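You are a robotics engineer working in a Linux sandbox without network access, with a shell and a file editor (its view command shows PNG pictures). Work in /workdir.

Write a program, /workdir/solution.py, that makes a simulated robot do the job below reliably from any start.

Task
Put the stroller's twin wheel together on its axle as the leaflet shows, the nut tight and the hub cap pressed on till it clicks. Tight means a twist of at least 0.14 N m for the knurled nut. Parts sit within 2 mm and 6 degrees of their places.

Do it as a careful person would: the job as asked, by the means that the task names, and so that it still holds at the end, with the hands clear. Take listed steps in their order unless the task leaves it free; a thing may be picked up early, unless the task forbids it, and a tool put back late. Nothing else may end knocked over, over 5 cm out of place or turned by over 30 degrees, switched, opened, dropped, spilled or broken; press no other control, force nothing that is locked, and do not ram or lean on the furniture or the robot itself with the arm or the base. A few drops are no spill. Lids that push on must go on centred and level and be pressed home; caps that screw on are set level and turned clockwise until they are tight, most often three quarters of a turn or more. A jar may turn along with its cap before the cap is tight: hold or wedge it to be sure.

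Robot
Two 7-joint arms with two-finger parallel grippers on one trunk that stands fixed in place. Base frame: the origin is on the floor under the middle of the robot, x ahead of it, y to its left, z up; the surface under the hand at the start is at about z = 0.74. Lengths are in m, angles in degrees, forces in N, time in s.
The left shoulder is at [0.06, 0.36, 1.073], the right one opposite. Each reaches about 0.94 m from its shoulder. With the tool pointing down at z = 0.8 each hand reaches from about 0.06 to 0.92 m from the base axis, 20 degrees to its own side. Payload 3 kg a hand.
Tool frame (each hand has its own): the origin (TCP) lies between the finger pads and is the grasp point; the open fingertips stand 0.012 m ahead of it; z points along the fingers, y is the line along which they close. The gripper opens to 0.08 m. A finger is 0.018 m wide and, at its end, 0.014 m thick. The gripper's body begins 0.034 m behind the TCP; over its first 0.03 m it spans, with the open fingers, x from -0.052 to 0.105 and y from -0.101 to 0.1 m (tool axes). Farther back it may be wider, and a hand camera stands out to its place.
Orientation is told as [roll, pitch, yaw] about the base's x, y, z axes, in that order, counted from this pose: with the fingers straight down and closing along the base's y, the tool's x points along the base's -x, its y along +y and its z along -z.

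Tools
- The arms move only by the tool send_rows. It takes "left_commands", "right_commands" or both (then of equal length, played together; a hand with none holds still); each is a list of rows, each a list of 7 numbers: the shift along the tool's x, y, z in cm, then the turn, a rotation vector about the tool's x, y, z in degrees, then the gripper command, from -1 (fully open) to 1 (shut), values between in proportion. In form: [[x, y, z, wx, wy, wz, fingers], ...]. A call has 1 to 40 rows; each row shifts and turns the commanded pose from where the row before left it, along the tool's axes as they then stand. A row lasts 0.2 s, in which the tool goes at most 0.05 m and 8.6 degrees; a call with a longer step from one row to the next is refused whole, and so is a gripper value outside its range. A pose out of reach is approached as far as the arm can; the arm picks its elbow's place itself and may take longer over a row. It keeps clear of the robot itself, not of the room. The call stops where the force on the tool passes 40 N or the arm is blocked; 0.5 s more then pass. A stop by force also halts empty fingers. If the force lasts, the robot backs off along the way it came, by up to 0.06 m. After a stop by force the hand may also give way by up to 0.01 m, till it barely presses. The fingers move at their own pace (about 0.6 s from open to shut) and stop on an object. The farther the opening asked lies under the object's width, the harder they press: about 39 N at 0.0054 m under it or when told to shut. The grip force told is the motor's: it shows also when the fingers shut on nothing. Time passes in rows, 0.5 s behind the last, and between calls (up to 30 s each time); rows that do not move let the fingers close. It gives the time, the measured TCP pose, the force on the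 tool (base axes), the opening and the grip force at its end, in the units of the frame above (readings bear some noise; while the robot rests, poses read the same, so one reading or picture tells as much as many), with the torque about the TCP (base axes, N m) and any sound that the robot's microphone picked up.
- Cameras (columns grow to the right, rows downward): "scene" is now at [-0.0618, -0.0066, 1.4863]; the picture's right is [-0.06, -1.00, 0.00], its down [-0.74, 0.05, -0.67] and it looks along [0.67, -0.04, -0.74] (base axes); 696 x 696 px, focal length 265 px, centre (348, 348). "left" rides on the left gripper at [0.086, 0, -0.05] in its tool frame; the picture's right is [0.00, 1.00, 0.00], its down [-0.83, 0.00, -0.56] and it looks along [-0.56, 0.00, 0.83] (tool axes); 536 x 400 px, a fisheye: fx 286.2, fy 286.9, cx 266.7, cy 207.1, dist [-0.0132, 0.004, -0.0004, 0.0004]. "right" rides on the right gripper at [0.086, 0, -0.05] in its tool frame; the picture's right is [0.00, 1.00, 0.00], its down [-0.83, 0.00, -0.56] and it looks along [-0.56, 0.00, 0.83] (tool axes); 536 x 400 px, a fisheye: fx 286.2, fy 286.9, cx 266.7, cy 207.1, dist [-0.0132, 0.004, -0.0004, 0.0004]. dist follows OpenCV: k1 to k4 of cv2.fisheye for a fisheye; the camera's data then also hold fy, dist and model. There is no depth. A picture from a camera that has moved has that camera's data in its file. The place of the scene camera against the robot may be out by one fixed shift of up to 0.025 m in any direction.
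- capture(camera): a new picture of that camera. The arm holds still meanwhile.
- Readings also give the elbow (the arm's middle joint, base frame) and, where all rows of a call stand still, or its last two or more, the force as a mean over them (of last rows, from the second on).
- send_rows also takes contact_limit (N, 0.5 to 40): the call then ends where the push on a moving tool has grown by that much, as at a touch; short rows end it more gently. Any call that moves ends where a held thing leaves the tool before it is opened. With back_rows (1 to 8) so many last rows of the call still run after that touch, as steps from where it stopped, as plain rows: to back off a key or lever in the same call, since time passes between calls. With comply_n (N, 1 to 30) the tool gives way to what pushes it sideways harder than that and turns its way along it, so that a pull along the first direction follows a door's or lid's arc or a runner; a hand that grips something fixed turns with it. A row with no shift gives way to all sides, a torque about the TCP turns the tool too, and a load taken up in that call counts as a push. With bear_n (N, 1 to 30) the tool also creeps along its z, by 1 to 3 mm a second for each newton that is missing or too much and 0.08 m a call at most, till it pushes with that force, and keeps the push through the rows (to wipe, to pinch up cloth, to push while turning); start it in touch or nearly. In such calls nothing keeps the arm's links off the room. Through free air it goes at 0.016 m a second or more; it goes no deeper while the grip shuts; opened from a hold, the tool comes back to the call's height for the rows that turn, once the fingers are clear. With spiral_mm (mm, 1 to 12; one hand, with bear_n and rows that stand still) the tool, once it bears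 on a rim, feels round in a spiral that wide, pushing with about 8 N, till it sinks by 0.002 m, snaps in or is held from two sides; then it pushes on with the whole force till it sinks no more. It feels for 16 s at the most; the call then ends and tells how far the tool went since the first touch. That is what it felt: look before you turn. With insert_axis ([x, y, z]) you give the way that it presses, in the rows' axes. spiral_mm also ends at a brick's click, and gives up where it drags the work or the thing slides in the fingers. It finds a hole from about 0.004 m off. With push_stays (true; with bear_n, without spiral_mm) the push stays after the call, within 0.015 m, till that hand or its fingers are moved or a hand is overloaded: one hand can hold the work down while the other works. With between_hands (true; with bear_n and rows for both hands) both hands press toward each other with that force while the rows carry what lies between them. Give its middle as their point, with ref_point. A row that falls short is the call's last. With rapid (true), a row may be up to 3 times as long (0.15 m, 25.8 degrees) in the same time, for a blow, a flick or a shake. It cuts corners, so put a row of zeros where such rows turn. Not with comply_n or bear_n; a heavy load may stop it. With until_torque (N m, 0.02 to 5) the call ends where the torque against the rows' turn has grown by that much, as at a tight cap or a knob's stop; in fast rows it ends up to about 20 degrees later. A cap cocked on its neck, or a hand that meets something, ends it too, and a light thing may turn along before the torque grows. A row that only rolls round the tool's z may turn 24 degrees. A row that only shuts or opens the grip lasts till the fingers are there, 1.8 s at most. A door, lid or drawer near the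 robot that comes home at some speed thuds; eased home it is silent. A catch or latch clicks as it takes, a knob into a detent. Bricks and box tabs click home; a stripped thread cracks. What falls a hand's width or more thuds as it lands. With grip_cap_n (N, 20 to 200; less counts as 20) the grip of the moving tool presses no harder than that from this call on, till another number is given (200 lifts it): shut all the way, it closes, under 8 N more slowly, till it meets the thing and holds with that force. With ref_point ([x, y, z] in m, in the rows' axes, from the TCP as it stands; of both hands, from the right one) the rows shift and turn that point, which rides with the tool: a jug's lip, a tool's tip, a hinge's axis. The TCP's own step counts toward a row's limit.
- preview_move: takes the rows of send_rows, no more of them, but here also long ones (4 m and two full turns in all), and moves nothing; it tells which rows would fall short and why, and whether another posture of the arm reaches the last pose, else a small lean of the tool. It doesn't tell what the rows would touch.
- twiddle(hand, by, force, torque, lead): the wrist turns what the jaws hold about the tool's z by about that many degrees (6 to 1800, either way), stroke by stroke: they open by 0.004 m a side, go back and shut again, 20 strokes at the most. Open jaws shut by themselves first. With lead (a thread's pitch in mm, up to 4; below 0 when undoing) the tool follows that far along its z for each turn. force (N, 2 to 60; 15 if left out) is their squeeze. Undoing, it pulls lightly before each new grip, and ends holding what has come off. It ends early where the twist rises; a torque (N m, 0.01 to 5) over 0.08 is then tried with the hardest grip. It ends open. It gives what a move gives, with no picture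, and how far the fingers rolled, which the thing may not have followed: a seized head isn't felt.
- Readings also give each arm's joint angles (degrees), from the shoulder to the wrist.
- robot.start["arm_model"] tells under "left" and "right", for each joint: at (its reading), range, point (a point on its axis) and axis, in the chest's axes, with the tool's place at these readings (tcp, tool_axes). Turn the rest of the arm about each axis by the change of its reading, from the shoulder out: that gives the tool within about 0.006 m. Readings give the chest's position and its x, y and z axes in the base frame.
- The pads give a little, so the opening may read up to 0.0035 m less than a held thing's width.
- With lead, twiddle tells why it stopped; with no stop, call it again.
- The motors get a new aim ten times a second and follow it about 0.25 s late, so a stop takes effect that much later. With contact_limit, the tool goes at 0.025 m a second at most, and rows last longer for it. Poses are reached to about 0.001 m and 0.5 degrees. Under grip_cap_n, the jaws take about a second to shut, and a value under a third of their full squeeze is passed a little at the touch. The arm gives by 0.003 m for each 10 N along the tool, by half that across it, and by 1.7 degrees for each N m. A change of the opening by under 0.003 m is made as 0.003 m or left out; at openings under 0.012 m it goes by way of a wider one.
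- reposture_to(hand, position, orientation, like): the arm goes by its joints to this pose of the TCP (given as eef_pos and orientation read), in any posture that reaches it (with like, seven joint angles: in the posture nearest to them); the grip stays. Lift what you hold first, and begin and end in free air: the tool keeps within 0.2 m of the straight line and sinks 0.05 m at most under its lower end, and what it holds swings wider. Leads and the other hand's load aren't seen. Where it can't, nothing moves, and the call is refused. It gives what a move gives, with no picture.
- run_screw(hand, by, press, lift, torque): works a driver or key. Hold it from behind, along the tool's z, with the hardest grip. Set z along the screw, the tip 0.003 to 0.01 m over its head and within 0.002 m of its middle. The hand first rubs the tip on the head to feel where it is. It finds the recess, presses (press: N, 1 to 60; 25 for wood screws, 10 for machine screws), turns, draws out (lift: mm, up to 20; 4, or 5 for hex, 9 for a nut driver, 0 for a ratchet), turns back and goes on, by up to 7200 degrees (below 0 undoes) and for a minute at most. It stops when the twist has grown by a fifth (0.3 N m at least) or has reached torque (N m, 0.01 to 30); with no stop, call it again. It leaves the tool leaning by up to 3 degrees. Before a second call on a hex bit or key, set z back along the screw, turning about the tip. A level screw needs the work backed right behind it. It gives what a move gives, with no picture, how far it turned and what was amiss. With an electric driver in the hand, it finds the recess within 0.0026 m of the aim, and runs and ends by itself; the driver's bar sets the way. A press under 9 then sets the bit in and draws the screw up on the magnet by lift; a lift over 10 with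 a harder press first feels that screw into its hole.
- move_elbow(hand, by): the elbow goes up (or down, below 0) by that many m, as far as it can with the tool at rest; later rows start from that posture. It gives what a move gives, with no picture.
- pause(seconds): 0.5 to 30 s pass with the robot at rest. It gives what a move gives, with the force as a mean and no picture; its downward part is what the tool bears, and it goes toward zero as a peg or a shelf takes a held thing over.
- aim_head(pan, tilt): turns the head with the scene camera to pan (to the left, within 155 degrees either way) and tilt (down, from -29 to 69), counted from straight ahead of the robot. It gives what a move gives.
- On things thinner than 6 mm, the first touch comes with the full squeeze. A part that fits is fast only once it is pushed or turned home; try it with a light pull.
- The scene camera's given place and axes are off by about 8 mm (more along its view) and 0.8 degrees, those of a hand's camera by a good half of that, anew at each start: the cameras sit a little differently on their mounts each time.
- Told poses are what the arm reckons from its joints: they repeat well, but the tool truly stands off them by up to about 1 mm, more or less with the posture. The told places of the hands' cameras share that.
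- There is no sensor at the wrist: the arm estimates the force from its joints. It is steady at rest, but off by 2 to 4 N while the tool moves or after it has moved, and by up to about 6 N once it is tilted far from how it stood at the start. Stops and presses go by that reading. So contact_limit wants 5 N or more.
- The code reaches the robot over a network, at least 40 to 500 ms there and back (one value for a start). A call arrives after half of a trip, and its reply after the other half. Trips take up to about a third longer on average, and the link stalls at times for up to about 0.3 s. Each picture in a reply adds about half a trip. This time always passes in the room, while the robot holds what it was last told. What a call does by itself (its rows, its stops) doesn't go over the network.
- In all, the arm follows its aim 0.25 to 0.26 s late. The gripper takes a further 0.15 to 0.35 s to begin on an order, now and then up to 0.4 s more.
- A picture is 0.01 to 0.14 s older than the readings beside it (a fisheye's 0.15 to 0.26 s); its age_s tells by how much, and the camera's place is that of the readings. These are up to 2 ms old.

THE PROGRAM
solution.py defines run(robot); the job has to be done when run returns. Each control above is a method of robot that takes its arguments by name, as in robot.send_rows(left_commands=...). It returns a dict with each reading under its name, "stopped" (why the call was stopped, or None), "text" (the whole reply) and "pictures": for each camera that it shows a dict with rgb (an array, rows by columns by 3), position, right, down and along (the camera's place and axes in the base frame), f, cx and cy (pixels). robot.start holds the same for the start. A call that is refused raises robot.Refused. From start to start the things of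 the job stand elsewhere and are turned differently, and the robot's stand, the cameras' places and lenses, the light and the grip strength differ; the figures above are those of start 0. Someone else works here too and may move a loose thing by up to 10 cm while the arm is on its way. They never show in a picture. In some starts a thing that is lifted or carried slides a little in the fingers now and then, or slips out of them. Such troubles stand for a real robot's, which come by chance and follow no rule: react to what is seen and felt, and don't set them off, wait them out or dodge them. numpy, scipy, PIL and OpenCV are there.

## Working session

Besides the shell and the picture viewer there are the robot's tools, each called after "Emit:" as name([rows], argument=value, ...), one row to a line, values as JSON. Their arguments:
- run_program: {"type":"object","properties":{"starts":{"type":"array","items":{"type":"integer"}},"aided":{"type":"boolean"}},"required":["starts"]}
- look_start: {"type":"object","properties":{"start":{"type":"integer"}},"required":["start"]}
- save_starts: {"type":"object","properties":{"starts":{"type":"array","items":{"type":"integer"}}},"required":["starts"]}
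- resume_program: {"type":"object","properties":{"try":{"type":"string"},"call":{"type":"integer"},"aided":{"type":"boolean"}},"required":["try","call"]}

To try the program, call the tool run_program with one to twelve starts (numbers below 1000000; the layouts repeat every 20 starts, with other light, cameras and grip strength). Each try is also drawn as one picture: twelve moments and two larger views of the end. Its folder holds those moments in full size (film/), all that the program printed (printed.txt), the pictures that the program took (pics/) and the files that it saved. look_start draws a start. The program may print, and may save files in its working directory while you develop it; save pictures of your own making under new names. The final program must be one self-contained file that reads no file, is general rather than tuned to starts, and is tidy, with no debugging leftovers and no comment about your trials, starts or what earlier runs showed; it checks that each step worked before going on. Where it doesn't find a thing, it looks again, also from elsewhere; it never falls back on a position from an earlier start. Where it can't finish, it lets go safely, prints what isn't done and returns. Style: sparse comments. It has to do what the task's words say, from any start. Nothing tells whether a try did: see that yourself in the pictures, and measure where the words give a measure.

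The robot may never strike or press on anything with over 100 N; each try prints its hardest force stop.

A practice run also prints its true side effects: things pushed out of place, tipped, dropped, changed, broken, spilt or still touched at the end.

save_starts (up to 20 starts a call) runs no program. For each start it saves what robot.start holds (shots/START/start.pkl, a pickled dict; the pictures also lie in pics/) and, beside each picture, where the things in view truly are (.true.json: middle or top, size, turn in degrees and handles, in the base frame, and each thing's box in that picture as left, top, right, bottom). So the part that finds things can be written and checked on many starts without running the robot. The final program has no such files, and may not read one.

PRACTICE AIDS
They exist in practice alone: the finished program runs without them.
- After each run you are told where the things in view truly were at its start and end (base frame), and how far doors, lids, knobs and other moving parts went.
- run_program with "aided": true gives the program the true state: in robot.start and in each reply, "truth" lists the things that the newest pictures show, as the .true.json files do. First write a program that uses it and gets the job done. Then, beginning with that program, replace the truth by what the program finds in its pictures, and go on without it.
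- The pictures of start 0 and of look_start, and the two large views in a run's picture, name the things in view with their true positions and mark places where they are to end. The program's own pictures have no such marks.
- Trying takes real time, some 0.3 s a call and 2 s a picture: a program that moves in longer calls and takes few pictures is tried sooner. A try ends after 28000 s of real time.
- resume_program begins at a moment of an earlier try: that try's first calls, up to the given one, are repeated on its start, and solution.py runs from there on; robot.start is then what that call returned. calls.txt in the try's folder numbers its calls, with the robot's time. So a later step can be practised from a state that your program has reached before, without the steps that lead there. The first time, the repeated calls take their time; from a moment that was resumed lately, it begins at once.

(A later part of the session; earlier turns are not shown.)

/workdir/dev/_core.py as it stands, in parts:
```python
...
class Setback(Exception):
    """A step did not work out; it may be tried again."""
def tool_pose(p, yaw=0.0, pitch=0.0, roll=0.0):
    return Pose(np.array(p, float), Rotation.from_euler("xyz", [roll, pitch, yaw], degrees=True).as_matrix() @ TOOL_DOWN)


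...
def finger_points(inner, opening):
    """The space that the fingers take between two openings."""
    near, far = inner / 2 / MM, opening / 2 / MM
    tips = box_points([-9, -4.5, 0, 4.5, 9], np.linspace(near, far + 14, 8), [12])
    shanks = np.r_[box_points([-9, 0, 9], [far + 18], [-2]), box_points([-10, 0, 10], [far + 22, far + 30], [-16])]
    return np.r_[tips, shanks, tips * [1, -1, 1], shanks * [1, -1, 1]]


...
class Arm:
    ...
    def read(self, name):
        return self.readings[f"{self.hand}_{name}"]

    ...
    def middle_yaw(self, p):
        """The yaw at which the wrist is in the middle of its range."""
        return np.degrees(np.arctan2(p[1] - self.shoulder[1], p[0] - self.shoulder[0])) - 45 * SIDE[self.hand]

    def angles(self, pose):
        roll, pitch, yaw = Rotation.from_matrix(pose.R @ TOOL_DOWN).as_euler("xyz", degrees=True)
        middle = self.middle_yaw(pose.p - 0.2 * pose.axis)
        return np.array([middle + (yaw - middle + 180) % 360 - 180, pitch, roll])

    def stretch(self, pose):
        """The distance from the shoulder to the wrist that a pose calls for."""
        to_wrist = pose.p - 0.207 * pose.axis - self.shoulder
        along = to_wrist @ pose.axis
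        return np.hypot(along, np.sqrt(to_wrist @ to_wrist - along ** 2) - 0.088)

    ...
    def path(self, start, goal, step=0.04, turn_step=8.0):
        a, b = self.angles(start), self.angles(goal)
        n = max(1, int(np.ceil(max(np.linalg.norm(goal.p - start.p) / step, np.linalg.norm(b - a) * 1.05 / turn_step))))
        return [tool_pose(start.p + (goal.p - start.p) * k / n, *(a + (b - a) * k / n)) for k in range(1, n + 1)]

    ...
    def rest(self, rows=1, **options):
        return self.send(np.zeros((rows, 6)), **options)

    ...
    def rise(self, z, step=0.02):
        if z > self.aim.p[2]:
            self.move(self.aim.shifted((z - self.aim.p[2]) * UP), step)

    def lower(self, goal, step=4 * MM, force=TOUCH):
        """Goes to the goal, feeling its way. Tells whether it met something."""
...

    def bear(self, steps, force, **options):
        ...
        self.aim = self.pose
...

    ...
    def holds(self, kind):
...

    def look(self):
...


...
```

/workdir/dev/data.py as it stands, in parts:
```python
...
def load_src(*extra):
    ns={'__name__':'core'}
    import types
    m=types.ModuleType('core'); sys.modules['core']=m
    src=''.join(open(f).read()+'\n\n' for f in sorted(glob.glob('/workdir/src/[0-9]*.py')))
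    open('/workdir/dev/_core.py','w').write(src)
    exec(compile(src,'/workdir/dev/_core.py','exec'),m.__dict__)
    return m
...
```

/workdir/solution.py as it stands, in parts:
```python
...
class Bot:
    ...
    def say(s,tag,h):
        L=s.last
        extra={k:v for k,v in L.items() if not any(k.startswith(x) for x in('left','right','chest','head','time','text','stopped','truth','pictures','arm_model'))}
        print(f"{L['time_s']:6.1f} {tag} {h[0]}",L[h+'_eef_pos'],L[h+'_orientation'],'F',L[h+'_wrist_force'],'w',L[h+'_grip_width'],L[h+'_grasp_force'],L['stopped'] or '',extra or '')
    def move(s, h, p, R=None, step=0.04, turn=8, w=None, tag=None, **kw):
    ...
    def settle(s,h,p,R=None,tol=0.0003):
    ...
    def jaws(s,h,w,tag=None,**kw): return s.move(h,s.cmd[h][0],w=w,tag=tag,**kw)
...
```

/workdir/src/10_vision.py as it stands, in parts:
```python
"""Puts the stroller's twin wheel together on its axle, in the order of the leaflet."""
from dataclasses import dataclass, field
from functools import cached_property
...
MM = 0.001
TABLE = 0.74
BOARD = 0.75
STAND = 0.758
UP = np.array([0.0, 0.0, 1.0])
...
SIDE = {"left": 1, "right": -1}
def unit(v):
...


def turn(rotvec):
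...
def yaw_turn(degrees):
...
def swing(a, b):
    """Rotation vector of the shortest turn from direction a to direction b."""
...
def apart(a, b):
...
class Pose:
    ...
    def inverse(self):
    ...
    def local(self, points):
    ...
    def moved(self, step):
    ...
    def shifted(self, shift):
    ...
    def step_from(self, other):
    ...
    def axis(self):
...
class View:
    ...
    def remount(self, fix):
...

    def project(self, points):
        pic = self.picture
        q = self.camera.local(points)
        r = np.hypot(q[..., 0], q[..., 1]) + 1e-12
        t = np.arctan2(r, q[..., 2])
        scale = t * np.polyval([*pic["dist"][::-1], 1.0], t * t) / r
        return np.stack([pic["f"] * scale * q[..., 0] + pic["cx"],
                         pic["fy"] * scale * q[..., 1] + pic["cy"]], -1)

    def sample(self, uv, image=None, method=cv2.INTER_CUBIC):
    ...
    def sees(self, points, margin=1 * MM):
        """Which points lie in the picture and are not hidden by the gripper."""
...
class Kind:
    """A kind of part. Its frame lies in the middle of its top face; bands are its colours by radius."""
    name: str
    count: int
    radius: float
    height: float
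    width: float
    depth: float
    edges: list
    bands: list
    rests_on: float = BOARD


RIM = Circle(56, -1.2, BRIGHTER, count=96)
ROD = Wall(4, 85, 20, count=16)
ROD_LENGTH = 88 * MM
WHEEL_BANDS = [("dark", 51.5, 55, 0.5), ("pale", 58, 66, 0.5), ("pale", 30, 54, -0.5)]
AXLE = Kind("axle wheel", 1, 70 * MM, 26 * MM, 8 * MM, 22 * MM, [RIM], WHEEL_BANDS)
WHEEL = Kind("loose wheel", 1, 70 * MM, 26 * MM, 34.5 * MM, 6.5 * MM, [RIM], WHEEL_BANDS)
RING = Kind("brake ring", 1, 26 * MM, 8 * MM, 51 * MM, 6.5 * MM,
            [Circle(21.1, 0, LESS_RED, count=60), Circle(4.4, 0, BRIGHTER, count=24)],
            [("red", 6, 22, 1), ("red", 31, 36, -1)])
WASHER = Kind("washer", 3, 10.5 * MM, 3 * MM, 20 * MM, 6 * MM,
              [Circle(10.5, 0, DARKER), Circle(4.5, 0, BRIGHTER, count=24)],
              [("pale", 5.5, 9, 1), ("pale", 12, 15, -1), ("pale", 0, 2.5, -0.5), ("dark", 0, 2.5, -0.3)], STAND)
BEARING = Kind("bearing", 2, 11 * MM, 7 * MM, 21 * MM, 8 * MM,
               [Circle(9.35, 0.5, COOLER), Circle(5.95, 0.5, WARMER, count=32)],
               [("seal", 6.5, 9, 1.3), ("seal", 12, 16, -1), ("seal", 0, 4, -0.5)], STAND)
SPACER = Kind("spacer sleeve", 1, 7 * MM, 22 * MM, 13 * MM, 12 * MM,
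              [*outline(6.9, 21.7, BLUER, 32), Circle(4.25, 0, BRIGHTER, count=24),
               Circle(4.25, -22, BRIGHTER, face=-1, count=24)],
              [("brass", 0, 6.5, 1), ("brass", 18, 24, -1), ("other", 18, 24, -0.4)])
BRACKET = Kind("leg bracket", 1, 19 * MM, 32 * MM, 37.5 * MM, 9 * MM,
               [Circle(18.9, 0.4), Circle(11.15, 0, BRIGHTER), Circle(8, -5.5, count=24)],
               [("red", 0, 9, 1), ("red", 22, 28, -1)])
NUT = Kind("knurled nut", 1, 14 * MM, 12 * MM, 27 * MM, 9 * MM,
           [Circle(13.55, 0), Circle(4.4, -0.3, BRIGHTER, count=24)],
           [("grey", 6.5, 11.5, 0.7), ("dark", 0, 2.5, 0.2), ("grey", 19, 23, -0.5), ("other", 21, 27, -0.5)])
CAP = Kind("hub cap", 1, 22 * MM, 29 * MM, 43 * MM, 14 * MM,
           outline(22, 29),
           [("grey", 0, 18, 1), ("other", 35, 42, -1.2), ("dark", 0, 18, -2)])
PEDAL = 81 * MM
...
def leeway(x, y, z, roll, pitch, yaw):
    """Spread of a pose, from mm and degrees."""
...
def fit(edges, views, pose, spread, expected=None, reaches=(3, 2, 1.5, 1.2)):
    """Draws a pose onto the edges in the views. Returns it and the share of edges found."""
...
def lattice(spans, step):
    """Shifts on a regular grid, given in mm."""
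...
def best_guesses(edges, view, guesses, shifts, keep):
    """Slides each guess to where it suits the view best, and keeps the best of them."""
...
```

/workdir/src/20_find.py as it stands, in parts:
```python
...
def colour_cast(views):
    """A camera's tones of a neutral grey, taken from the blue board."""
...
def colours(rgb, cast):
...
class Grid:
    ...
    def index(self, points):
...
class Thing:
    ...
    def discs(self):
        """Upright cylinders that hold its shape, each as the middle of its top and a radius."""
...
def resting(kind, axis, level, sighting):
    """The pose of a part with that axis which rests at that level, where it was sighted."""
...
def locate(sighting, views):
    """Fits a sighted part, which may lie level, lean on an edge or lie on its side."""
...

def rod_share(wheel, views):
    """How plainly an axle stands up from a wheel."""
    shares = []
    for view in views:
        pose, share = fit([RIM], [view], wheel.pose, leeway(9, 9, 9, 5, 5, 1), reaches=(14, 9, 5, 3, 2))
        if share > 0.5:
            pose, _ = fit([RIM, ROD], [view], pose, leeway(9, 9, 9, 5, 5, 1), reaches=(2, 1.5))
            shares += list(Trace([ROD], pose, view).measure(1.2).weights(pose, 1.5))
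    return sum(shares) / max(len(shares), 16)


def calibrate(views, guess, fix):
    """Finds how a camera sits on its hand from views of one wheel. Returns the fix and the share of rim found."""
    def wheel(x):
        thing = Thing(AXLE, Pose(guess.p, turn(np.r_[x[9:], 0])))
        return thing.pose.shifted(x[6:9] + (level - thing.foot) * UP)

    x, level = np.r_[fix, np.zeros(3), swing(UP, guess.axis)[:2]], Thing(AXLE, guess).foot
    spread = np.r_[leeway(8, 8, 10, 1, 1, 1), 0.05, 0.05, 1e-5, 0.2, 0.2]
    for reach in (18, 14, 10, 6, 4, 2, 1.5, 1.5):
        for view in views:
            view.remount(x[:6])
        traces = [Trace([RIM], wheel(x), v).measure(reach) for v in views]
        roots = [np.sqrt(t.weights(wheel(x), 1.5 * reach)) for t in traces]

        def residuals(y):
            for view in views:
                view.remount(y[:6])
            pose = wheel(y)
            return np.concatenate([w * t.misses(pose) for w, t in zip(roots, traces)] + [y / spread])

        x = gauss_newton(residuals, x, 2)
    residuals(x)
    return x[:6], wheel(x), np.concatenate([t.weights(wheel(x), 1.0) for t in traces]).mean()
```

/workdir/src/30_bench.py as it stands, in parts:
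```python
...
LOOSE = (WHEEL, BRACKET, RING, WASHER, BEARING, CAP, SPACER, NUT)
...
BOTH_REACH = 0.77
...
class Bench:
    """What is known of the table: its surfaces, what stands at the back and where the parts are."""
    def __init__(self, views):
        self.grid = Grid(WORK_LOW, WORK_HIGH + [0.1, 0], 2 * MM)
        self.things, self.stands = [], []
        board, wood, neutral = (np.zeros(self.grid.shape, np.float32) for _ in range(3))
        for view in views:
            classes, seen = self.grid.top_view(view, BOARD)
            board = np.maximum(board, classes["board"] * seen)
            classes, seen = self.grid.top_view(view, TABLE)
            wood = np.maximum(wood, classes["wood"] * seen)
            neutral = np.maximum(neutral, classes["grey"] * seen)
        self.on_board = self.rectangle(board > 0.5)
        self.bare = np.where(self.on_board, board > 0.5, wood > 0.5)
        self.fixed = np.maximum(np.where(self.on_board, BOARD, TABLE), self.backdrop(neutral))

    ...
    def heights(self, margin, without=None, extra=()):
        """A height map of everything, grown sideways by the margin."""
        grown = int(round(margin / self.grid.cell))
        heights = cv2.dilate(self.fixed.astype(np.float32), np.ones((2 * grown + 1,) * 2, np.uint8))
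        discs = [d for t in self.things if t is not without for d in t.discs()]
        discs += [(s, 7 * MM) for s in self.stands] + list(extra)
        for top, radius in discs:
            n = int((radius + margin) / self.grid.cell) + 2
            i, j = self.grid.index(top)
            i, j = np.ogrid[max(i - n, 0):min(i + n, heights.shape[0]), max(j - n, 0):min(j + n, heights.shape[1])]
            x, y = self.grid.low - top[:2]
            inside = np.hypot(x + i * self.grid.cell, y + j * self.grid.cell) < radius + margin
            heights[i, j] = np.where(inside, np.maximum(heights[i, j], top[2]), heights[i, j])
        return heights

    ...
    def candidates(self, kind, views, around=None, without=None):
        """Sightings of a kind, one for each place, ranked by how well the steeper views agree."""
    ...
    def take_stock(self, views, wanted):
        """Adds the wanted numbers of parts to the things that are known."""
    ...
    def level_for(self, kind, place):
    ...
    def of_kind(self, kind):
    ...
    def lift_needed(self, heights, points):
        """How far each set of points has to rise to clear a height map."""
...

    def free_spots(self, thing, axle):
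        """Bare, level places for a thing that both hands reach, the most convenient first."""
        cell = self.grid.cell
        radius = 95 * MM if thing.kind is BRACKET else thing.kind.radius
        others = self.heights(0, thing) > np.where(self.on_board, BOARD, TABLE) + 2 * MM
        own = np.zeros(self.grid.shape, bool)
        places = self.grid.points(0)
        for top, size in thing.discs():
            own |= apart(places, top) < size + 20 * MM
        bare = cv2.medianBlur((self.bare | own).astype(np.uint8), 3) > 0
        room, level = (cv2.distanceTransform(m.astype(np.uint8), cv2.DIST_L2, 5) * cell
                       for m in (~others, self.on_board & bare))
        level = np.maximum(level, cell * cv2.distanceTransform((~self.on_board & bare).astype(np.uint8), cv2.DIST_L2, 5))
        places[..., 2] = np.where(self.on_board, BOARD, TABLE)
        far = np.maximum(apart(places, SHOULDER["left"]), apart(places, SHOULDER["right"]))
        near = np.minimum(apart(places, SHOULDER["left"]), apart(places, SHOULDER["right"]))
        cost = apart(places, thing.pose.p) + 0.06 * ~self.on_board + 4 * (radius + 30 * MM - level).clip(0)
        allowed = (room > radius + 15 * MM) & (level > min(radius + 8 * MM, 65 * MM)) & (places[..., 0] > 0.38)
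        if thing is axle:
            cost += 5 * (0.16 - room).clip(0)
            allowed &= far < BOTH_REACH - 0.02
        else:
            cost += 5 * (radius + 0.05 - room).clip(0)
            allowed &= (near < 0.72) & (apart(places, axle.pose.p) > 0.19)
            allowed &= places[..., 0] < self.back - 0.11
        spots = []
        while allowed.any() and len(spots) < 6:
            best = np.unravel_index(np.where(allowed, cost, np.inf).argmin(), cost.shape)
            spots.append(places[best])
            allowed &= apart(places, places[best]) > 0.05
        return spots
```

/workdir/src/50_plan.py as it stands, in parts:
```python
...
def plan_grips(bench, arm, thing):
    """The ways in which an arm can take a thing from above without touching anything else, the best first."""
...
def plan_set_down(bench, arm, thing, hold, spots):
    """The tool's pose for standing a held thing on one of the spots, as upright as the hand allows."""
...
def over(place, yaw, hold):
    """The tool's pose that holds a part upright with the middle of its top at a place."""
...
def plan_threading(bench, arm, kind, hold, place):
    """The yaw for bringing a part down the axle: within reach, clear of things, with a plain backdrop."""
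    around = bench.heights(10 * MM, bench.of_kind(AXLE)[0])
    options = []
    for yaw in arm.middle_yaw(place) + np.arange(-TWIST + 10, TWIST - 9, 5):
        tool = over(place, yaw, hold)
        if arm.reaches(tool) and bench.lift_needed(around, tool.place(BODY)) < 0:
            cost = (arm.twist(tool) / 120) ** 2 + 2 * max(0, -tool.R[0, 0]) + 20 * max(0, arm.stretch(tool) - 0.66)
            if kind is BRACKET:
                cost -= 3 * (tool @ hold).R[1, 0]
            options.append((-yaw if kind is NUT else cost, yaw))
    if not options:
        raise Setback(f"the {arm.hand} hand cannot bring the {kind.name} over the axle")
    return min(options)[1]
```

```bash
cd /workdir && python3 - <<'E'
s=open('src/10_vision.py').read()
s=s.replace('''    def project(self, points):''','''    def in_hand(self):
        """The same view with the tool's frame for its world."""
        view = copy(self)
        view.camera, view.tool = self.tool.inverse() @ self.camera, Pose(np.zeros(3))
        return view

    def project(self, points):''')
s=s.replace("from dataclasses","from copy import copy\nfrom dataclasses")
open('src/10_vision.py','w').write(s)
s=open('src/20_find.py').read()
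s=s.replace('''def rod_share(''','''def face_colour(thing, views):
    """How much of a part's top face has the colour that it should have."""
    colour, inner, outer, _ = thing.kind.bands[0]
    ring = np.array([yaw_turn(a)[:, 0] for a in range(0, 360, 10)]) * (inner + outer) / 2 * MM
    points = thing.pose.place(ring)
    return np.mean([colours(v.sample(v.project(points)[None]), v.cast)[colour].mean() for v in views])


def pedal_turn(bracket, view):
    """The bracket's pose turned about its boss till its x axis points at the pedal."""
    turns = [bracket.R @ yaw_turn(a) for a in range(-24, 25)]
    patch = lattice((6, 12, 0), 3) + [PEDAL, 0, -3 * MM]
    points = np.array([patch @ R.T + bracket.p for R in turns])
    red = (colours(view.sample(view.project(points)), view.cast)["red"] * view.sees(points)).mean(1)
    best = np.flatnonzero(red >= 0.9 * red.max())
    return Pose(bracket.p, turns[best[len(best) // 2]]) if red.max() > 0.6 else bracket


def fit_in_hand(kind, hold, views):
    """Where a part lies between the jaws: it is centred there, but may have slid or swung."""
    views = [v.in_hand() for v in views]
    best, share = fit(kind.edges, views, hold, leeway(0.7, 0.3, 0.7, 0.7, 4, 0.7))
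    swung = [Pose(hold.p, turn([0, np.radians(a), 0]) @ hold.R) for a in (0, 5, -5, 10, -10, 17, -17, 26, -26)]
    share += 0.07
    for start in best_guesses(kind.edges, views[-1], swung, lattice((12, 0, 12), 0.6), 4):
        pose, found = fit(kind.edges, views, start, leeway(3, 0.3, 3, 0.7, 8, 0.7), reaches=(4, 3, 2, 1.5, 1.2))
        if found > share:
            best, share = pose, found
    return best, share


def rod_share(''')
open('src/20_find.py','w').write(s)
s=open('src/30_bench.py').read()
s=s.replace("self.things, self.stands = [], []","self.things, self.stands, self.stack, self.axle = [], [], [], None")
s=s.replace('''        discs += [(s, 7 * MM) for s in self.stands] + list(extra)
''','''        discs += [(s, 7 * MM) for s in self.stands] + list(extra)
        discs += [(self.axle.pose.p + height * UP, kind.sweep) for kind, height in self.stack]
''')
s=s.replace("def free_spots(self, thing, axle):","def free_spots(self, thing):").replace("thing is axle:","thing is self.axle:").replace("apart(places, axle.pose.p)","apart(places, self.axle.pose.p)")
s=s.replace("radius = 95 * MM if thing.kind is BRACKET else thing.kind.radius","radius = thing.kind.sweep")
open('src/30_bench.py','w').write(s)
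s=open('src/10_vision.py').read()
s=s.replace('''    rests_on: float = BOARD
''','''    rests_on: float = BOARD

    @property
    def sweep(self):
        return PEDAL + 14 * MM if self is BRACKET else self.radius
''')
open('src/10_vision.py','w').write(s)
s=open('src/50_plan.py').read()
s=s.replace("bench.of_kind(AXLE)[0]","bench.axle")
open('src/50_plan.py','w').write(s)
E
cat > src/60_job.py <<'E'
# ---------------------------------------------------------------- the job

# The leaflet's order, with the height of each part's top over the hub of the axle wheel.
STEPS = [(RING, 8 * MM), (WASHER, 11 * MM), (BEARING, 18 * MM), (SPACER, 40 * MM), (BRACKET, 45 * MM),
         (BEARING, 47 * MM), (WASHER, 50 * MM), (WHEEL, 75 * MM), (WASHER, 78 * MM), (NUT, 92 * MM), (CAP, 98 * MM)]
PITCH = 1.25 * MM
TIGHT = 0.28
SURE = 0.42


def note(*words):
    pass


class Job:
    def __init__(self, robot):
        readings = dict(robot.start)
        self.arms = [Arm(robot, hand, readings) for hand in ("right", "left")]
        self.bench = None
        self.axle_seen_by = None

    @property
    def axle(self):
        return self.bench.axle

    @property
    def tip(self):
        return self.axle.pose.place(ROD_LENGTH * UP)

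    # ---- getting about

    def park(self, arm):
        if apart(arm.aim.p, arm.home.p) > 0.01:
            arm.rise(TRAVEL)
            arm.move(arm.home)

    def travel(self, arm, goal, held=None):
        """Goes to the goal, or to a safe height over it, with the other arm out of the way."""
        self.park(self.arms[self.arms[0] is arm])
        hangs = 0.105 if held and held.kind is AXLE else 0.0
        safe = [max(TRAVEL, 0.80 + hangs, 0.885 - (BODY @ pose.R.T)[:, 2].min()) for pose in (arm.aim, goal)]
        arm.rise(max(safe))
        above = goal.shifted(max(0, max(safe) - goal.p[2]) * UP)
        route = [above]
        if self.bench:
            heights = self.bench.heights(10 * MM)
            if any(self.bench.lift_needed(heights, pose.place(BODY)) > 0 for pose in arm.path(arm.aim, above, 0.02)):
                back = self.bench.back - 0.12
                route = [pose.shifted([min(0, back - pose.p[0]), 0, 0]) for pose in (arm.aim, above)] + route
        for pose in route:
            stopped = arm.move(pose, 0.03 if held else 0.04)
            if stopped:
                raise Setback(f"the {arm.hand} hand was stopped on its way: {stopped}")

    def view_from(self, arm, place, yaw):
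        """A view from a place, or from as near to it as the hand can get."""
        pose = tool_pose(place, yaw)
        heights = self.bench.heights(15 * MM) if self.bench else None
        while arm.stretch(pose) > WRIST_REACH - 0.01 or (
                self.bench and self.bench.lift_needed(heights, pose.place(BODY)) > 0):
            pose = pose.shifted(0.005 * unit((arm.shoulder - pose.p) * [1, 1, 0]))
        self.travel(arm, pose)
        return arm.look()

    def nearest_arm(self, place):
        return min(self.arms, key=lambda arm: apart(place, arm.shoulder))

    def views_of(self, arm, place, turned=0):
        """Two views of a place from above, from a little apart."""
        arm.opening = OPEN
        yaw = arm.middle_yaw(place) + (45 - turned) * SIDE[arm.hand]
        R = tool_pose(place, yaw).R
        offsets = ([-45 * MM, 40 * MM, 0], [-25 * MM, -40 * MM, 0])
        return [self.view_from(arm, np.r_[place[:2], TRAVEL] + R @ offset, yaw) for offset in offsets]

    # ---- getting to know the bench

    def survey(self, spots, height, yaw=0):
        views = []
        for arm in self.arms:
            arm.opening = OPEN
            own = [self.view_from(arm, [x, y * SIDE[arm.hand], height], yaw * SIDE[arm.hand]) for x, y in spots]
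            arm.cast = colour_cast(own) if arm.cast is None else arm.cast
            for view in own:
                view.cast = arm.cast
                views.append((arm, view))
        return views

    def find_axle(self, views):
        """Maps the bench and tells the wheel with the axle from the loose one."""
        self.bench = bench = Bench(views)
        wheels = bench.candidates(WHEEL, views)[:3]
        for wheel in wheels:
            wheel.pose = resting(WHEEL, UP, bench.level_for(WHEEL, wheel.pose.p), wheel)
        rods = [rod_share(wheel, views) for wheel in wheels]
        note("rods", np.round(rods, 2))
        if not rods or max(rods) < 0.45:
            return False
        bench.axle = Thing(AXLE, wheels[int(np.argmax(rods))].pose)
        bench.things.append(bench.axle)
        return True

    def calibrate(self, arm):
        """Learns how the camera sits on the hand from views all round the axle wheel."""
        centre, side, views = self.axle.pose.p, SIDE[arm.hand], []
        for twist, height, aside in ((100, 0.92, 0), (45, 0.96, 0.09), (45, 0.96, -0.09), (10, 0.92, 0),
                                     (-35, 0.99, 0), (-80, 0.92, 0)):
            yaw = arm.middle_yaw(centre) + twist * side
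            place = np.r_[centre[:2], height] + aside * yaw_turn(yaw)[:, 1]
            views.append(self.view_from(arm, place, yaw))
        results = [calibrate(views, resting_at(self.axle, level), arm.mount_fix, level) for level in (BOARD,)]
        fix, pose, share = results[0]
        level = BOARD if pose.tilt < 1.5 and self.bench.level_for(WHEEL, pose.p) == BOARD else TABLE
        fix, pose, share = calibrate(views, pose, fix, level)
        note("calibrate", arm.hand, np.round(fix[:3] / MM, 1), np.round(np.degrees(fix[3:]), 2), "share %.2f" % share, Thing(AXLE, pose))
        if share < 0.7:
            raise Setback(f"the {arm.hand} camera's views of the axle wheel do not agree")
        arm.mount_fix, self.axle_seen_by = fix, arm
        self.axle.pose = pose if pose.tilt > 1.5 else Pose(pose.p)

    def prepare(self):
        for arm in self.arms:
            arm.move(tool_pose([min(arm.aim.p[0], 0.46), arm.aim.p[1], 0.98]))
        views = []
        for spots, height in (([(0.44, 0.26), (0.68, 0.28), (0.66, 0.06)], 0.98), ([(0.55, 0.35), (0.52, 0.1)], 0.96),
                              ([(0.75, 0.3), (0.72, 0.1), (0.4, 0.1)], 0.94)):
            views += self.survey(spots, height)
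            if not self.find_axle([v for _, v in views]):
                continue
            try:
                for arm in self.arms[::-1]:
                    self.calibrate(arm)
                break
            except Setback as trouble:
                note(trouble)
        else:
            raise Setback("the wheel with the axle was not found")
        for arm, view in views:
            view.remount(arm.mount_fix)
        axle, views = self.axle, [v for _, v in views]
        self.bench = bench = Bench(views)
        bench.axle, bench.things = axle, [axle]
        bench.take_stock(views, {kind: kind.count for kind in LOOSE})
        bench.stands = [np.r_[t.pose.p[:2], STAND] for t in bench.things if t.kind.rests_on == STAND]
        note("stock", *bench.things)

    def search(self, kind, near=None):
        """Looks for the missing parts of a kind, first near a place and then all over the table."""
        bench = self.bench
        missing = kind.count - len(bench.of_kind(kind)) - sum(k is kind for k, _ in bench.stack)
        rounds = [lambda h=h, y=y: [v for _, v in self.survey(
            [(0.42, 0.05), (0.42, 0.3), (0.6, 0.36), (0.78, 0.32), (0.76, 0.08), (0.6, 0.1)], h, y)]
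            for h, y in ((0.97, 0), (0.94, -60))]
        if near is not None:
            rounds.insert(0, lambda: self.views_of(self.nearest_arm(near), near, 60))
        for views in rounds:
            for sighting in bench.candidates(kind, views())[:missing + 2]:
                thing = self.inspect(sighting) if sighting.score > 0.3 else None
                if thing:
                    bench.things.append(thing)
                    return thing
        raise Setback(f"the {kind.name} is not to be found")

    def inspect(self, thing, arm=None):
        """Measures a thing from close by, following it if it was moved. Returns it as it is now, or None."""
        place = thing.pose.p
        for turned in (0, 0, 60):
            views = self.views_of(arm or self.nearest_arm(place), place, turned)
            found = [locate(s, [s.view] + [v for v in views if v is not s.view])
                     for s in self.bench.candidates(thing.kind, views, place, thing)[:3]]
            note("inspect", *found)
            found = [t for t in found if t.score > SURE]
            if not found:
                continue
            best = max(found, key=lambda t: t.score - apart(t.pose.p, place))
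            if best.kind is BRACKET:
                best.pose = pedal_turn(best.pose, best.view)
            if apart(best.pose.p, place) < 0.03:
                thing.pose, thing.score = best.pose, best.score
                return thing
            place = best.pose.p
        return None

    def track_axle(self, arm, views):
        """Measures where the axle stands from the rim of the upper wheel on it."""
        height = next((h for kind, h in self.bench.stack if kind is WHEEL), 0)
        spread = leeway(3, 3, 1, 1, 1, 1) if height else leeway(3, 3, 0.2, 0.02, 0.02, 1)
        guess = Pose(self.axle.pose.p + height * UP)
        start = best_guesses([RIM], views[0], [guess], lattice((8, 8, 0), 1), 1)[0]
        pose, share = max((fit([RIM], views, s, spread) for s in (guess, start)), key=lambda r: r[1])
        note("axle", arm.hand, "moved", np.round((pose.p - guess.p) / MM, 2), "tilt %.1f share %.2f" % (pose.tilt, share))
        if share < 0.15:
            return False
        self.axle.pose, self.axle_seen_by = Pose(np.r_[pose.p[:2], self.axle.pose.p[2]]), arm
        return True

    def sight_axle(self, arm):
        """With an empty hand, measures the axle wheel, following it if it was moved."""
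        views = self.views_of(arm, self.axle.pose.p)
        if self.track_axle(arm, views):
            return views
        raise Setback("the axle wheel is not where it was")

    # ---- taking and laying down

    def take(self, arm, thing, grip):
        """Grips a thing and lifts it. Returns its pose in the tool's frame."""
        kind = thing.kind
        top = max(place[2] for place, _ in thing.discs())
        lowest = grip.tool.place(finger_points(kind.width, grip.opening))[:, 2].min()
        clear = (top + 8 * MM - lowest) * UP
        arm.opening = OPEN if kind.radius < 15 * MM else grip.opening
        self.travel(arm, grip.tool.shifted(clear))
        if arm.lower(grip.tool.shifted(clear), 5 * MM, 10):
            raise Setback(f"something is in the way over the {kind.name}")
        flat = thing.pose.tilt < 1
        spread = leeway(3, 3, 0.05, 0.05, 0.05, 0.05) if flat else leeway(1.5, 1.5, 1, 3, 3, 3)
        pose, share = fit(kind.edges, [arm.look()], thing.pose, spread, reaches=(5, 3, 2, 1.5, 1.2))
        shift = pose.p - thing.pose.p
        note("pregrasp", np.round(shift / MM, 2), "share %.2f" % share)
        if share < 0.3 or np.linalg.norm(shift) > 4 * MM:
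            raise Setback(f"the {kind.name} is not where it was")
        thing.pose = pose
        arm.opening = grip.opening
        arm.move(grip.tool.shifted(clear + shift), rest=2)
        arm.settle(0.4 * MM)
        goal = grip.tool.shifted(shift * [1, 1, 0])
        if arm.lower(goal, 1.5 * MM):
            short = arm.pose.p[2] - goal.p[2]
            note("short", short)
            if short > 2 * MM:
                raise Setback(f"the fingers met something at the {kind.name}")
            arm.rise(arm.aim.p[2] + 0.5 * MM)
        arm.rest()
        hold = arm.pose.inverse() @ pose
        arm.jaws(0)
        if not arm.holds(kind):
            width = arm.width
            arm.jaws(grip.opening)
            raise Setback(f"the fingers closed to {width / MM:.0f} mm on the {kind.name}")
        square = turn(swing(hold.axis, unit(hold.axis * [1, 0, 1])))
        hold = Pose(hold.p * [1, 0, 1], square @ hold.R)
        arm.rise(arm.aim.p[2] + 0.02, 5 * MM)
        self.check_hold(arm, kind)
        note("took", arm.width, Held(arm, kind, hold))
        return hold

    def check_hold(self, arm, kind):
        if not arm.holds(kind):
            raise Setback(f"the {kind.name} slipped out of the fingers")

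    def lay_down(self, arm, thing, hold):
        """Stands a held thing on a free spot."""
        kind = thing.kind
        goal = plan_set_down(self.bench, arm, thing, hold, self.bench.free_spots(thing))
        self.travel(arm, goal, thing)
        self.check_hold(arm, kind)
        if not arm.lower(goal.shifted(10 * MM * UP), 5 * MM):
            arm.lower(goal.shifted(-3 * MM * UP), 0.8 * MM, 6)
        note("laid", (arm.pose.p - goal.p) / MM)
        thing.pose = Pose((goal @ hold).p, (goal @ hold).R if thing.pose.tilt > 60 else turn(swing((goal @ hold).axis, UP)) @ (goal @ hold).R)
        self.let_go(arm, kind)

    def let_go(self, arm, kind):
        arm.jaws(kind.width + 14 * MM)
        arm.rest(2)
        arm.rise(min(arm.aim.p[2] + 0.03, TRAVEL), 6 * MM)
        arm.rise(TRAVEL)

    def grasp(self, thing):
        """Finds a thing and takes it with the hand that suits best."""
        arm = self.nearest_arm(thing.pose.p)
        if not self.inspect(thing, arm):
            self.bench.things.remove(thing)
            thing = self.search(thing.kind, thing.pose.p)
            return self.grasp(thing)
        plans = [(grips[0], a) for a in self.arms for grips in [plan_grips(self.bench, a, thing)] if grips]
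        if not plans:
            raise Setback(f"there is no room to grip the {thing.kind.name}")
        grip, taker = min(plans, key=lambda p: p[0].cost + 2 * (p[1] is not arm))
        note("grip", taker.hand, np.round(taker.angles(grip.tool)), "open %.3f firm %d cost %.1f" % (grip.opening, grip.firm, grip.cost), thing)
        return taker, thing, grip, self.take(taker, thing, grip)

    def move_aside(self, thing):
        arm, thing, _, hold = self.grasp(thing)
        self.lay_down(arm, thing, hold)

    def stand_axle(self):
        """Makes the axle wheel lie level where both hands reach it."""
        axle, bench = self.axle, self.bench
        edge = cv2.distanceTransform(bench.on_board.astype(np.uint8), cv2.DIST_L2, 5) * bench.grid.cell
        for _ in range(4):
            inset = edge[bench.grid.index(axle.pose.p)]
            if (axle.pose.tilt < 1 and not 0 < inset < 35 * MM
                    and max(apart(axle.pose.p, arm.shoulder) for arm in self.arms) < BOTH_REACH):
                return
            self.attempt(self.move_aside, axle)
            if not self.inspect(axle):
                break
            self.axle_seen_by = None
        raise Setback("the axle wheel could not be laid level")

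    def attempt(self, step, *args):
        try:
            step(*args)
            return True
        except Setback as trouble:
            note("SETBACK", trouble)
            self.recover()
            return False

    def recover(self):
        for arm in self.arms:
            arm.aim = arm.pose
            if arm.opening == 0:
                arm.jaws(arm.width + 14 * MM)
            arm.rise(TRAVEL, 0.01)

    def clear_round_axle(self):
        """Moves away what the hand could no longer get at once the upper wheel is on."""
        for kind in (NUT, CAP):
            for thing in self.bench.of_kind(kind):
                if apart(thing.pose.p, self.axle.pose.p) < 0.165:
                    self.attempt(self.move_aside, thing)

    def fetch(self, kind):
        """Takes a part of a kind in a grip that is fit for the axle."""
        for _ in range(4):
            known = self.bench.of_kind(kind) or [self.search(kind)]
            thing = min(known, key=lambda t: apart(t.pose.p, self.axle.pose.p))
            if self.axle_seen_by is not self.nearest_arm(thing.pose.p):
                self.sight_axle(self.nearest_arm(thing.pose.p))
            arm, thing, grip, hold = self.grasp(thing)
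            if grip.firm:
                return arm, thing, hold
            self.lay_down(arm, thing, hold)
        raise Setback(f"the {kind.name} could not be gripped squarely")

    # ---- on the axle

    def line_up(self, arm, thing, hold, gap):
        """Brings a held part upright over the axle, its foot a gap above the tip. Returns its hold."""
        kind = thing.kind
        yaw = plan_threading(self.bench, arm, kind, hold, self.tip + kind.height * UP)

        def above(height):
            return over(self.tip + (kind.height + height) * UP, yaw, hold)

        beside = above(0.03)
        self.travel(arm, beside.shifted(-55 * MM * unit(beside.R[:, 0] * [1, 1, 0])), thing)
        self.check_hold(arm, kind)
        views = [arm.look()]
        arm.move(above(0.03), 0.02)
        arm.move(above(gap + 14 * MM), 0.01)
        self.check_hold(arm, kind)
        views.append(arm.look())
        if not self.track_axle(arm, views):
            raise Setback("the axle wheel is not where it was")
        before = hold
        hold, share = fit_in_hand(kind, hold, views)
        note("in hand", np.round(hold.step_from(before) * [1e3, 1e3, 1e3, 57.3, 57.3, 57.3], 2), "share %.2f" % share, Held(arm, kind, hold))
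        arm.move(above(gap + 3 * MM), 5 * MM, rest=1)
        arm.settle()
        return hold

    def foot_of(self, arm, kind, hold):
        return (arm.pose @ hold).p[2] - kind.height

    def sink_to(self, arm, kind, hold, foot, step, force=6):
        return arm.lower(arm.aim.shifted((foot + kind.height - (arm.aim @ hold).p[2]) * UP), step, force)

    def feel_round(self, arm, width):
        arm.bear(np.zeros((2, 6)), 7, spiral_mm=width, insert_axis=[float(v) for v in -UP @ arm.aim.R])

    def thread(self, arm, thing, hold, seat):
        """Brings a part down over the axle as far as the hand can go, and lets it slide home."""
        kind = thing.kind
        for _ in range(3):
            hold = self.line_up(arm, thing, hold, 0)
            tip = self.tip[2]
            met = self.sink_to(arm, kind, hold, tip - 7 * MM, 0.8 * MM)
            note("enter", met, "%.1f" % ((self.foot_of(arm, kind, hold) - tip) / MM), arm.read("wrist_force"))
            if met and self.foot_of(arm, kind, hold) > tip - 4 * MM:
                self.feel_round(arm, 3)
                note("SPIRAL", "%.1f" % ((self.foot_of(arm, kind, hold) - tip) / MM), arm.readings["stopped"])
            self.check_hold(arm, kind)
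            if self.foot_of(arm, kind, hold) < tip - 4 * MM:
                break
            arm.rise(arm.aim.p[2] + 0.015, 3 * MM)
        else:
            self.lay_down(arm, thing, hold)
            raise Setback(f"the {kind.name} did not go on the axle")
        below = self.axle.pose.p[2] + max([0] + [h for _, h in self.bench.stack])
        tool = arm.aim
        palm = (30 * MM - 6 * MM * np.hypot(*tool.axis[:2]) + tool.local(self.tip)[2]) / abs(tool.axis[2])
        fingers = tool.place(finger_points(kind.width, kind.width))[:, 2].min() - below - 1.5 * MM
        foot = (tool @ hold).p[2] - kind.height
        foot = max(foot - min(palm, fingers if kind is not BRACKET else palm), self.axle.pose.p[2] + seat - kind.height + 1 * MM)
        if foot < (tool @ hold).p[2] - kind.height - 0.5 * MM:
            met = self.sink_to(arm, kind, hold, foot, 1.5 * MM)
            note("sink", met, "%.1f" % ((self.foot_of(arm, kind, hold) - foot) / MM), arm.read("wrist_force"))
            if met and kind is BRACKET and self.foot_of(arm, kind, hold) > foot + 3 * MM:
                self.feel_round(arm, 2)
                note("SPIRAL", "%.1f" % ((self.foot_of(arm, kind, hold) - foot) / MM), arm.readings["stopped"])
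        self.let_go(arm, kind)

    def on_axle(self, arm, kind, seat):
        """Looks for a part on the axle. Returns it, or None."""
        yaw = arm.angles(arm.aim)[0]
        arm.opening = OPEN
        views = []
        for turned in (0, -70 * np.sign(arm.twist(arm.aim))):
            views.append(self.view_from(arm, np.r_[self.tip[:2], TRAVEL], yaw + turned))
        if kind is not WHEEL:
            self.track_axle(arm, views)
        home = Pose(self.axle.pose.p + seat * UP)
        rises = np.arange(0, ROD_LENGTH + kind.height - seat, 1 * MM)
        guesses = [Pose(home.p, turn(np.radians(t) * yaw_turn(a)[:, 0])) for t, a in [(0, 0)] + [(14, a) for a in range(0, 360, 60)]]
        starts = [home] + best_guesses(kind.edges, views[0], guesses, rises[:, None] * UP, 3)
        found = []
        for start in starts:
            pose, share = fit(kind.edges, views, start, leeway(1, 1, 3, 5, 5, 1))
            thing = Thing(kind, pose, share + 0.05 * (start is home))
            note("  on axle? dz %.1f dxy %.1f tilt %.1f share %.2f colour %.2f" % ((pose.p[2] - home.p[2]) / MM, apart(pose.p, home.p) / MM, pose.tilt, share, face_colour(thing, views)), thing) if start is home or share > 0.35 and pose.p[2] - home.p[2] > 2 * MM else None
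            found.append(thing)
        best = max(found, key=lambda t: t.score)
        return best if best.score > 0.3 else None

    def screw_on(self, arm, thing, hold, seat):
        """Starts the nut on the thread, runs it down and tightens it, bearing on it to hold the wheel."""
        hold = self.line_up(arm, thing, hold, 0)
        self.sink_to(arm, NUT, hold, self.tip[2] - 4 * MM, 0.6 * MM)
        note("nut on", "%.1f" % ((self.foot_of(arm, NUT, hold) - self.tip[2]) / MM))
        stops = 0
        for stroke in range(14):
            arm.bear(np.zeros((3, 6)), 10)
            z, yaw = arm.pose.p[2], arm.angles(arm.pose)[0]
            span = arm.twist(arm.pose) + TWIST
            while span > 10 and stops < 2:
                rows = int(min(span // 8, 40))
                step = np.r_[0, 0, 0, -np.radians(8) * hold.axis]
                stopped = arm.bear([step] * rows, 10, until_torque=TIGHT, ref_point=[float(v) for v in hold.p])
                left = arm.twist(arm.pose) + TWIST
                stops = (stops + 1 if span - left < 25 else 1) if stopped else 0
                note("  stroke", stroke, "turned %.0f sank %.2f" % (span - left, (z - arm.pose.p[2]) / MM), arm.read("moment"), arm.read("wrist_force"), arm.width, (stopped or "")[:90])
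                span = left
            top = (arm.pose @ hold).p
            arm.jaws(NUT.width + 12 * MM)
            if stops >= 2:
                break
            place = np.r_[top[:2], top[2] + 3 * MM]
            arm.move(tool_pose(place, arm.middle_yaw(place) + TWIST - 10), rest=1)
            arm.settle(0.4 * MM)
            hold = arm.pose.inverse() @ Pose(np.r_[arm.pose.p[:2], top[2]])
            arm.jaws(0)
        note("nut top %.1f" % ((top[2] - self.axle.pose.p[2]) / MM), arm.read("moment"))
        self.let_go(arm, NUT)

    def press_on(self, arm, thing, hold, seat):
        """Sets the cap over the nut and presses it till it clicks."""
        hold = self.line_up(arm, thing, hold, 6 * MM)
        foot = self.axle.pose.p[2] + seat - CAP.height
        clicked = False
        for force in (6, 10, 12, 12):
            self.sink_to(arm, CAP, hold, foot - 10 * MM, 0.8 * MM, force)
            clicked = clicked or bool(arm.readings["heard"])
            note("cap", force, "%.1f" % ((self.foot_of(arm, CAP, hold) - foot) / MM), arm.read("wrist_force"), arm.readings["heard"])
            if clicked:
                break
        self.let_go(arm, CAP)

    def mount(self, kind, seat):
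        arm, thing, hold = self.fetch(kind)
        {NUT: self.screw_on, CAP: self.press_on}.get(kind, self.thread)(arm, thing, hold, seat)
        self.bench.things.remove(thing)
        found = self.on_axle(arm, kind, seat)
        if not found:
            raise Setback(f"the {kind.name} is not on the axle")
        self.bench.stack.append((kind, seat))

    def work(self):
        self.prepare()
        self.stand_axle()
        self.clear_round_axle()
        for kind, seat in STEPS:
            note("==", kind.name)
            if not any(self.attempt(self.mount, kind, seat) for _ in range(3)):
                raise Setback(f"the {kind.name} could not be put on")


def run(robot):
    job = Job(robot)
    try:
        job.work()
        print("The twin wheel is assembled.")
    except Setback as trouble:
        job.recover()
        print(f"Not finished: {trouble}.")
    for arm in job.arms:
        job.park(arm)
E
python3 - <<'E'
s=open('/workdir/src/60_job.py').read()
s=s.replace('''        results = [calibrate(views, resting_at(self.axle, level), arm.mount_fix, level) for level in (BOARD,)]
        fix, pose, share = results[0]
''','''        fix, pose, share = calibrate(views, self.axle.pose, arm.mount_fix, self.axle.foot)
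''')
open('/workdir/src/60_job.py','w').write(s)
s=open('/workdir/src/20_find.py').read()
s=s.replace("def calibrate(views, guess, fix):","def calibrate(views, guess, fix, level):").replace("x, level = np.r_[fix, np.zeros(3), swing(UP, guess.axis)[:2]], Thing(AXLE, guess).foot","x = np.r_[fix, np.zeros(3), swing(UP, guess.axis)[:2]]")
open('/workdir/src/20_find.py','w').write(s)
E
cat > dev/debug_tail.py <<'E'


# ======== practice logging (not part of the final program)
import pickle as _pickle, traceback as _tb, time as _time
_S = dict(log=[], truth={}, t=0.0, n=0, lines=[])
_NAMES = {'axle wheel': 'axle wheel', 'loose wheel': 'loose wheel', 'brake ring': 'brake ring', 'washer': 'nylon washer', 'bearing': 'ball bearing',
          'spacer sleeve': 'spacer sleeve', 'leg bracket': 'leg bracket', 'knurled nut': 'knurled nut', 'hub cap': 'hub cap'}
def Held(arm, kind, hold):
    return Thing(kind, arm.pose @ hold)
def _show(x):
    if not isinstance(x, Thing):
        return str(x)
    c = x.middle if x.kind is not AXLE else x.pose.place(31 * MM * UP)
    s = '[%s %.3f,%.3f,%.4f t%.0f q%.2f' % (x.kind.name.split()[-1][:5], *c, x.pose.tilt, x.score)
    ts = [t for t in _S.get('now', []) if t['name'] == _NAMES[x.kind.name]]
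    if ts:
        t = min(ts, key=lambda t: np.linalg.norm(t['centre'] - c))
        s += ' err %.1f,%.1f,%.1f T%d' % (*((c - t['centre']) / MM), t['tilt'])
    return s + ']'
def note(*w):
    np.set_printoptions(suppress=True, linewidth=200, precision=2)
    _S['lines'].append('%4.0f #%d p%d ' % (_S['t'], _S['n'], _S.get('pics', 0) - 1) + ' '.join(map(_show, w)))
class _Tap:
    def __init__(s, robot):
        s._r = robot; s.start = robot.start; s.Refused = robot.Refused
        _S['log'].append(('start', {}, robot.start))
    def __getattr__(s, name):
        f = getattr(s._r, name)
        def call(**k):
            r = f(**k); _S['n'] += 1
            _S['t'] = r.get('time_s', _S['t'])
            if name == 'capture':
                _S['pics'] = _S.get('pics', 0) + 1
                if 'truth' in r: _S['now'] = [t for t in r['truth'] if 'size' in t]
            _S['log'].append((name, k, r))
            odd = [key for key in r if 'leant' in key or 'slip' in key]
            st = r.get('stopped')
            if odd or (st and 'as much as was asked' not in st and 'until_torque' not in k and 'spiral_mm' not in k): note('!!', (st or '')[:170], odd)
            if r.get('heard'): note('HEARD', r['heard'])
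            return r
        return call
_run = run
def run(robot):
    t0 = _time.process_time()
    try:
        _run(_Tap(robot))
    except Exception:
        note('CRASH', _tb.format_exc()[-900:]); print(_tb.format_exc()[-600:])
    finally:
        open('log.txt', 'w').write('\n'.join(_S['lines']) + '\n')
        _pickle.dump(_S['log'], open('tap.pkl', 'wb'))
        print('cpu %.0f s; flags:' % (_time.process_time() - t0), ' | '.join(l[:110] for l in _S['lines'] if any(k in l for k in ('SETBACK', '!!', 'SPIRAL', 'COAX')))[:700])
E
cat > dev/build.py <<'E'
import glob,sys,re
src='\n\n'.join(open(f).read() for f in sorted(glob.glob('/workdir/src/[0-9]*.py')))
if len(sys.argv)>1 and sys.argv[1]=='final':
    src=re.sub(r'def note\(\*words\):\n    pass\n\n\n','',src)
    src=re.sub(r'(?m)^ *note\(.*\n','',src)
else:
    src+=open('/workdir/dev/debug_tail.py').read()
compile(src,'solution.py','exec')
open('/workdir/solution.py','w').write(src)
print(len(src.splitlines()),'lines')
E
python3 dev/build.py; df -h /workdir | tail -1; python3 -m pyflakes solution.py 2>&1 | head
```

```text
1563 lines
/dev/vda        252G  2.0G   80G   3% /
python3.13: No module named pyflakes
```

Emit:
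run_program(starts=[0,17], aided=true)

```text
start 0: the program ran to its end; ended at 1135 s after 706 calls; force stops 1, the hardest at 40 N; side effects: none; picture: runs/014_start0/film.png
truly, at the start (base frame, m): axle wheel middle [0.618, -0.015, 0.807], turned -90.0 degrees; brake ring middle [0.481, 0.009, 0.744], turned 44.0 degrees; nylon washer middle [0.573, 0.21, 0.759], turned -90.0 degrees; ball bearing middle [0.643, 0.245, 0.761], turned -90.0 degrees; spacer sleeve middle [0.775, 0.257, 0.761], turned -20.0 degrees; ball bearing middle [0.643, 0.305, 0.761], turned -90.0 degrees; nylon washer middle [0.573, 0.265, 0.759], turned -90.0 degrees; loose wheel middle [0.693, -0.215, 0.763], turned -70.0 degrees; nylon washer middle [0.573, 0.32, 0.759], turned -90.0 degrees; leg bracket middle [0.763, 0.017, 0.766], turned -104.0 degrees; knurled nut middle [0.558, 0.091, 0.756], turned 163.0 degrees; hub cap middle [0.561, -0.407, 0.765], turned -38.0 degrees; blue work board middle [0.658, -0.015, 0.749], turned -90.0 degrees
truly, at the end (base frame, m): axle wheel middle [0.619, -0.015, 0.807], turned -93.0 degrees; brake ring middle [0.619, -0.015, 0.78], turned -43.0 degrees; loose wheel middle [0.619, -0.015, 0.838], turned -54.0 degrees; leg bracket middle [0.62, -0.014, 0.805], turned -117.0 degrees; knurled nut middle [0.619, -0.015, 0.862], turned -61.0 degrees; hub cap middle [0.619, -0.015, 0.859], turned 15.0 degrees
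truly, parts that move: shoe proofer bottle trigger turns from 0 (shut) to 20 (open) degrees: -0 at the start, -0 to -0 on the way, -0 at the end
The twin wheel is assembled.
cpu 19 s; flags:  688 #465 p78 !! stopped in row 1 (right hand): the force on the tool passed its limit at 40 N (the readings a

start 17: the program ran to its end; ended at 1057 s after 704 calls; force stops 0; side effects: none; picture: runs/014_start17/film.png
truly, at the start (base frame, m): axle wheel middle [0.668, -0.065, 0.807], turned -90.0 degrees; brake ring middle [0.667, 0.092, 0.754], turned -18.0 degrees; nylon washer middle [0.623, 0.16, 0.759], turned -90.0 degrees; ball bearing middle [0.693, 0.195, 0.761], turned -90.0 degrees; spacer sleeve middle [0.833, 0.168, 0.761], turned -16.0 degrees; ball bearing middle [0.693, 0.255, 0.761], turned -90.0 degrees; nylon washer middle [0.623, 0.215, 0.759], turned -90.0 degrees; loose wheel middle [0.743, -0.265, 0.763], turned -70.0 degrees; nylon washer middle [0.623, 0.27, 0.759], turned -90.0 degrees; leg bracket middle [0.778, 0.081, 0.766], turned -82.0 degrees; knurled nut middle [0.504, -0.061, 0.746], turned 58.0 degrees; hub cap middle [0.587, -0.35, 0.765], turned -144.0 degrees; blue work board middle [0.708, -0.065, 0.749], turned -90.0 degrees
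truly, at the end (base frame, m): axle wheel middle [0.673, -0.059, 0.807], turned -105.0 degrees; brake ring middle [0.673, -0.059, 0.78], turned -53.0 degrees; loose wheel middle [0.673, -0.059, 0.838], turned 146.0 degrees; nylon washer middle [0.673, -0.059, 0.853], turned 76.0 degrees; leg bracket middle [0.672, -0.06, 0.805], turned 70.0 degrees; knurled nut middle [0.673, -0.059, 0.862], turned -141.0 degrees; hub cap middle [0.673, -0.059, 0.859], turned -67.0 degrees
The twin wheel is assembled.
cpu 20 s; flags:  374 #266 p48 SPIRAL -9.1 stopped in row 2 (left hand): it sank and bears again, or is held from two sides; th
```

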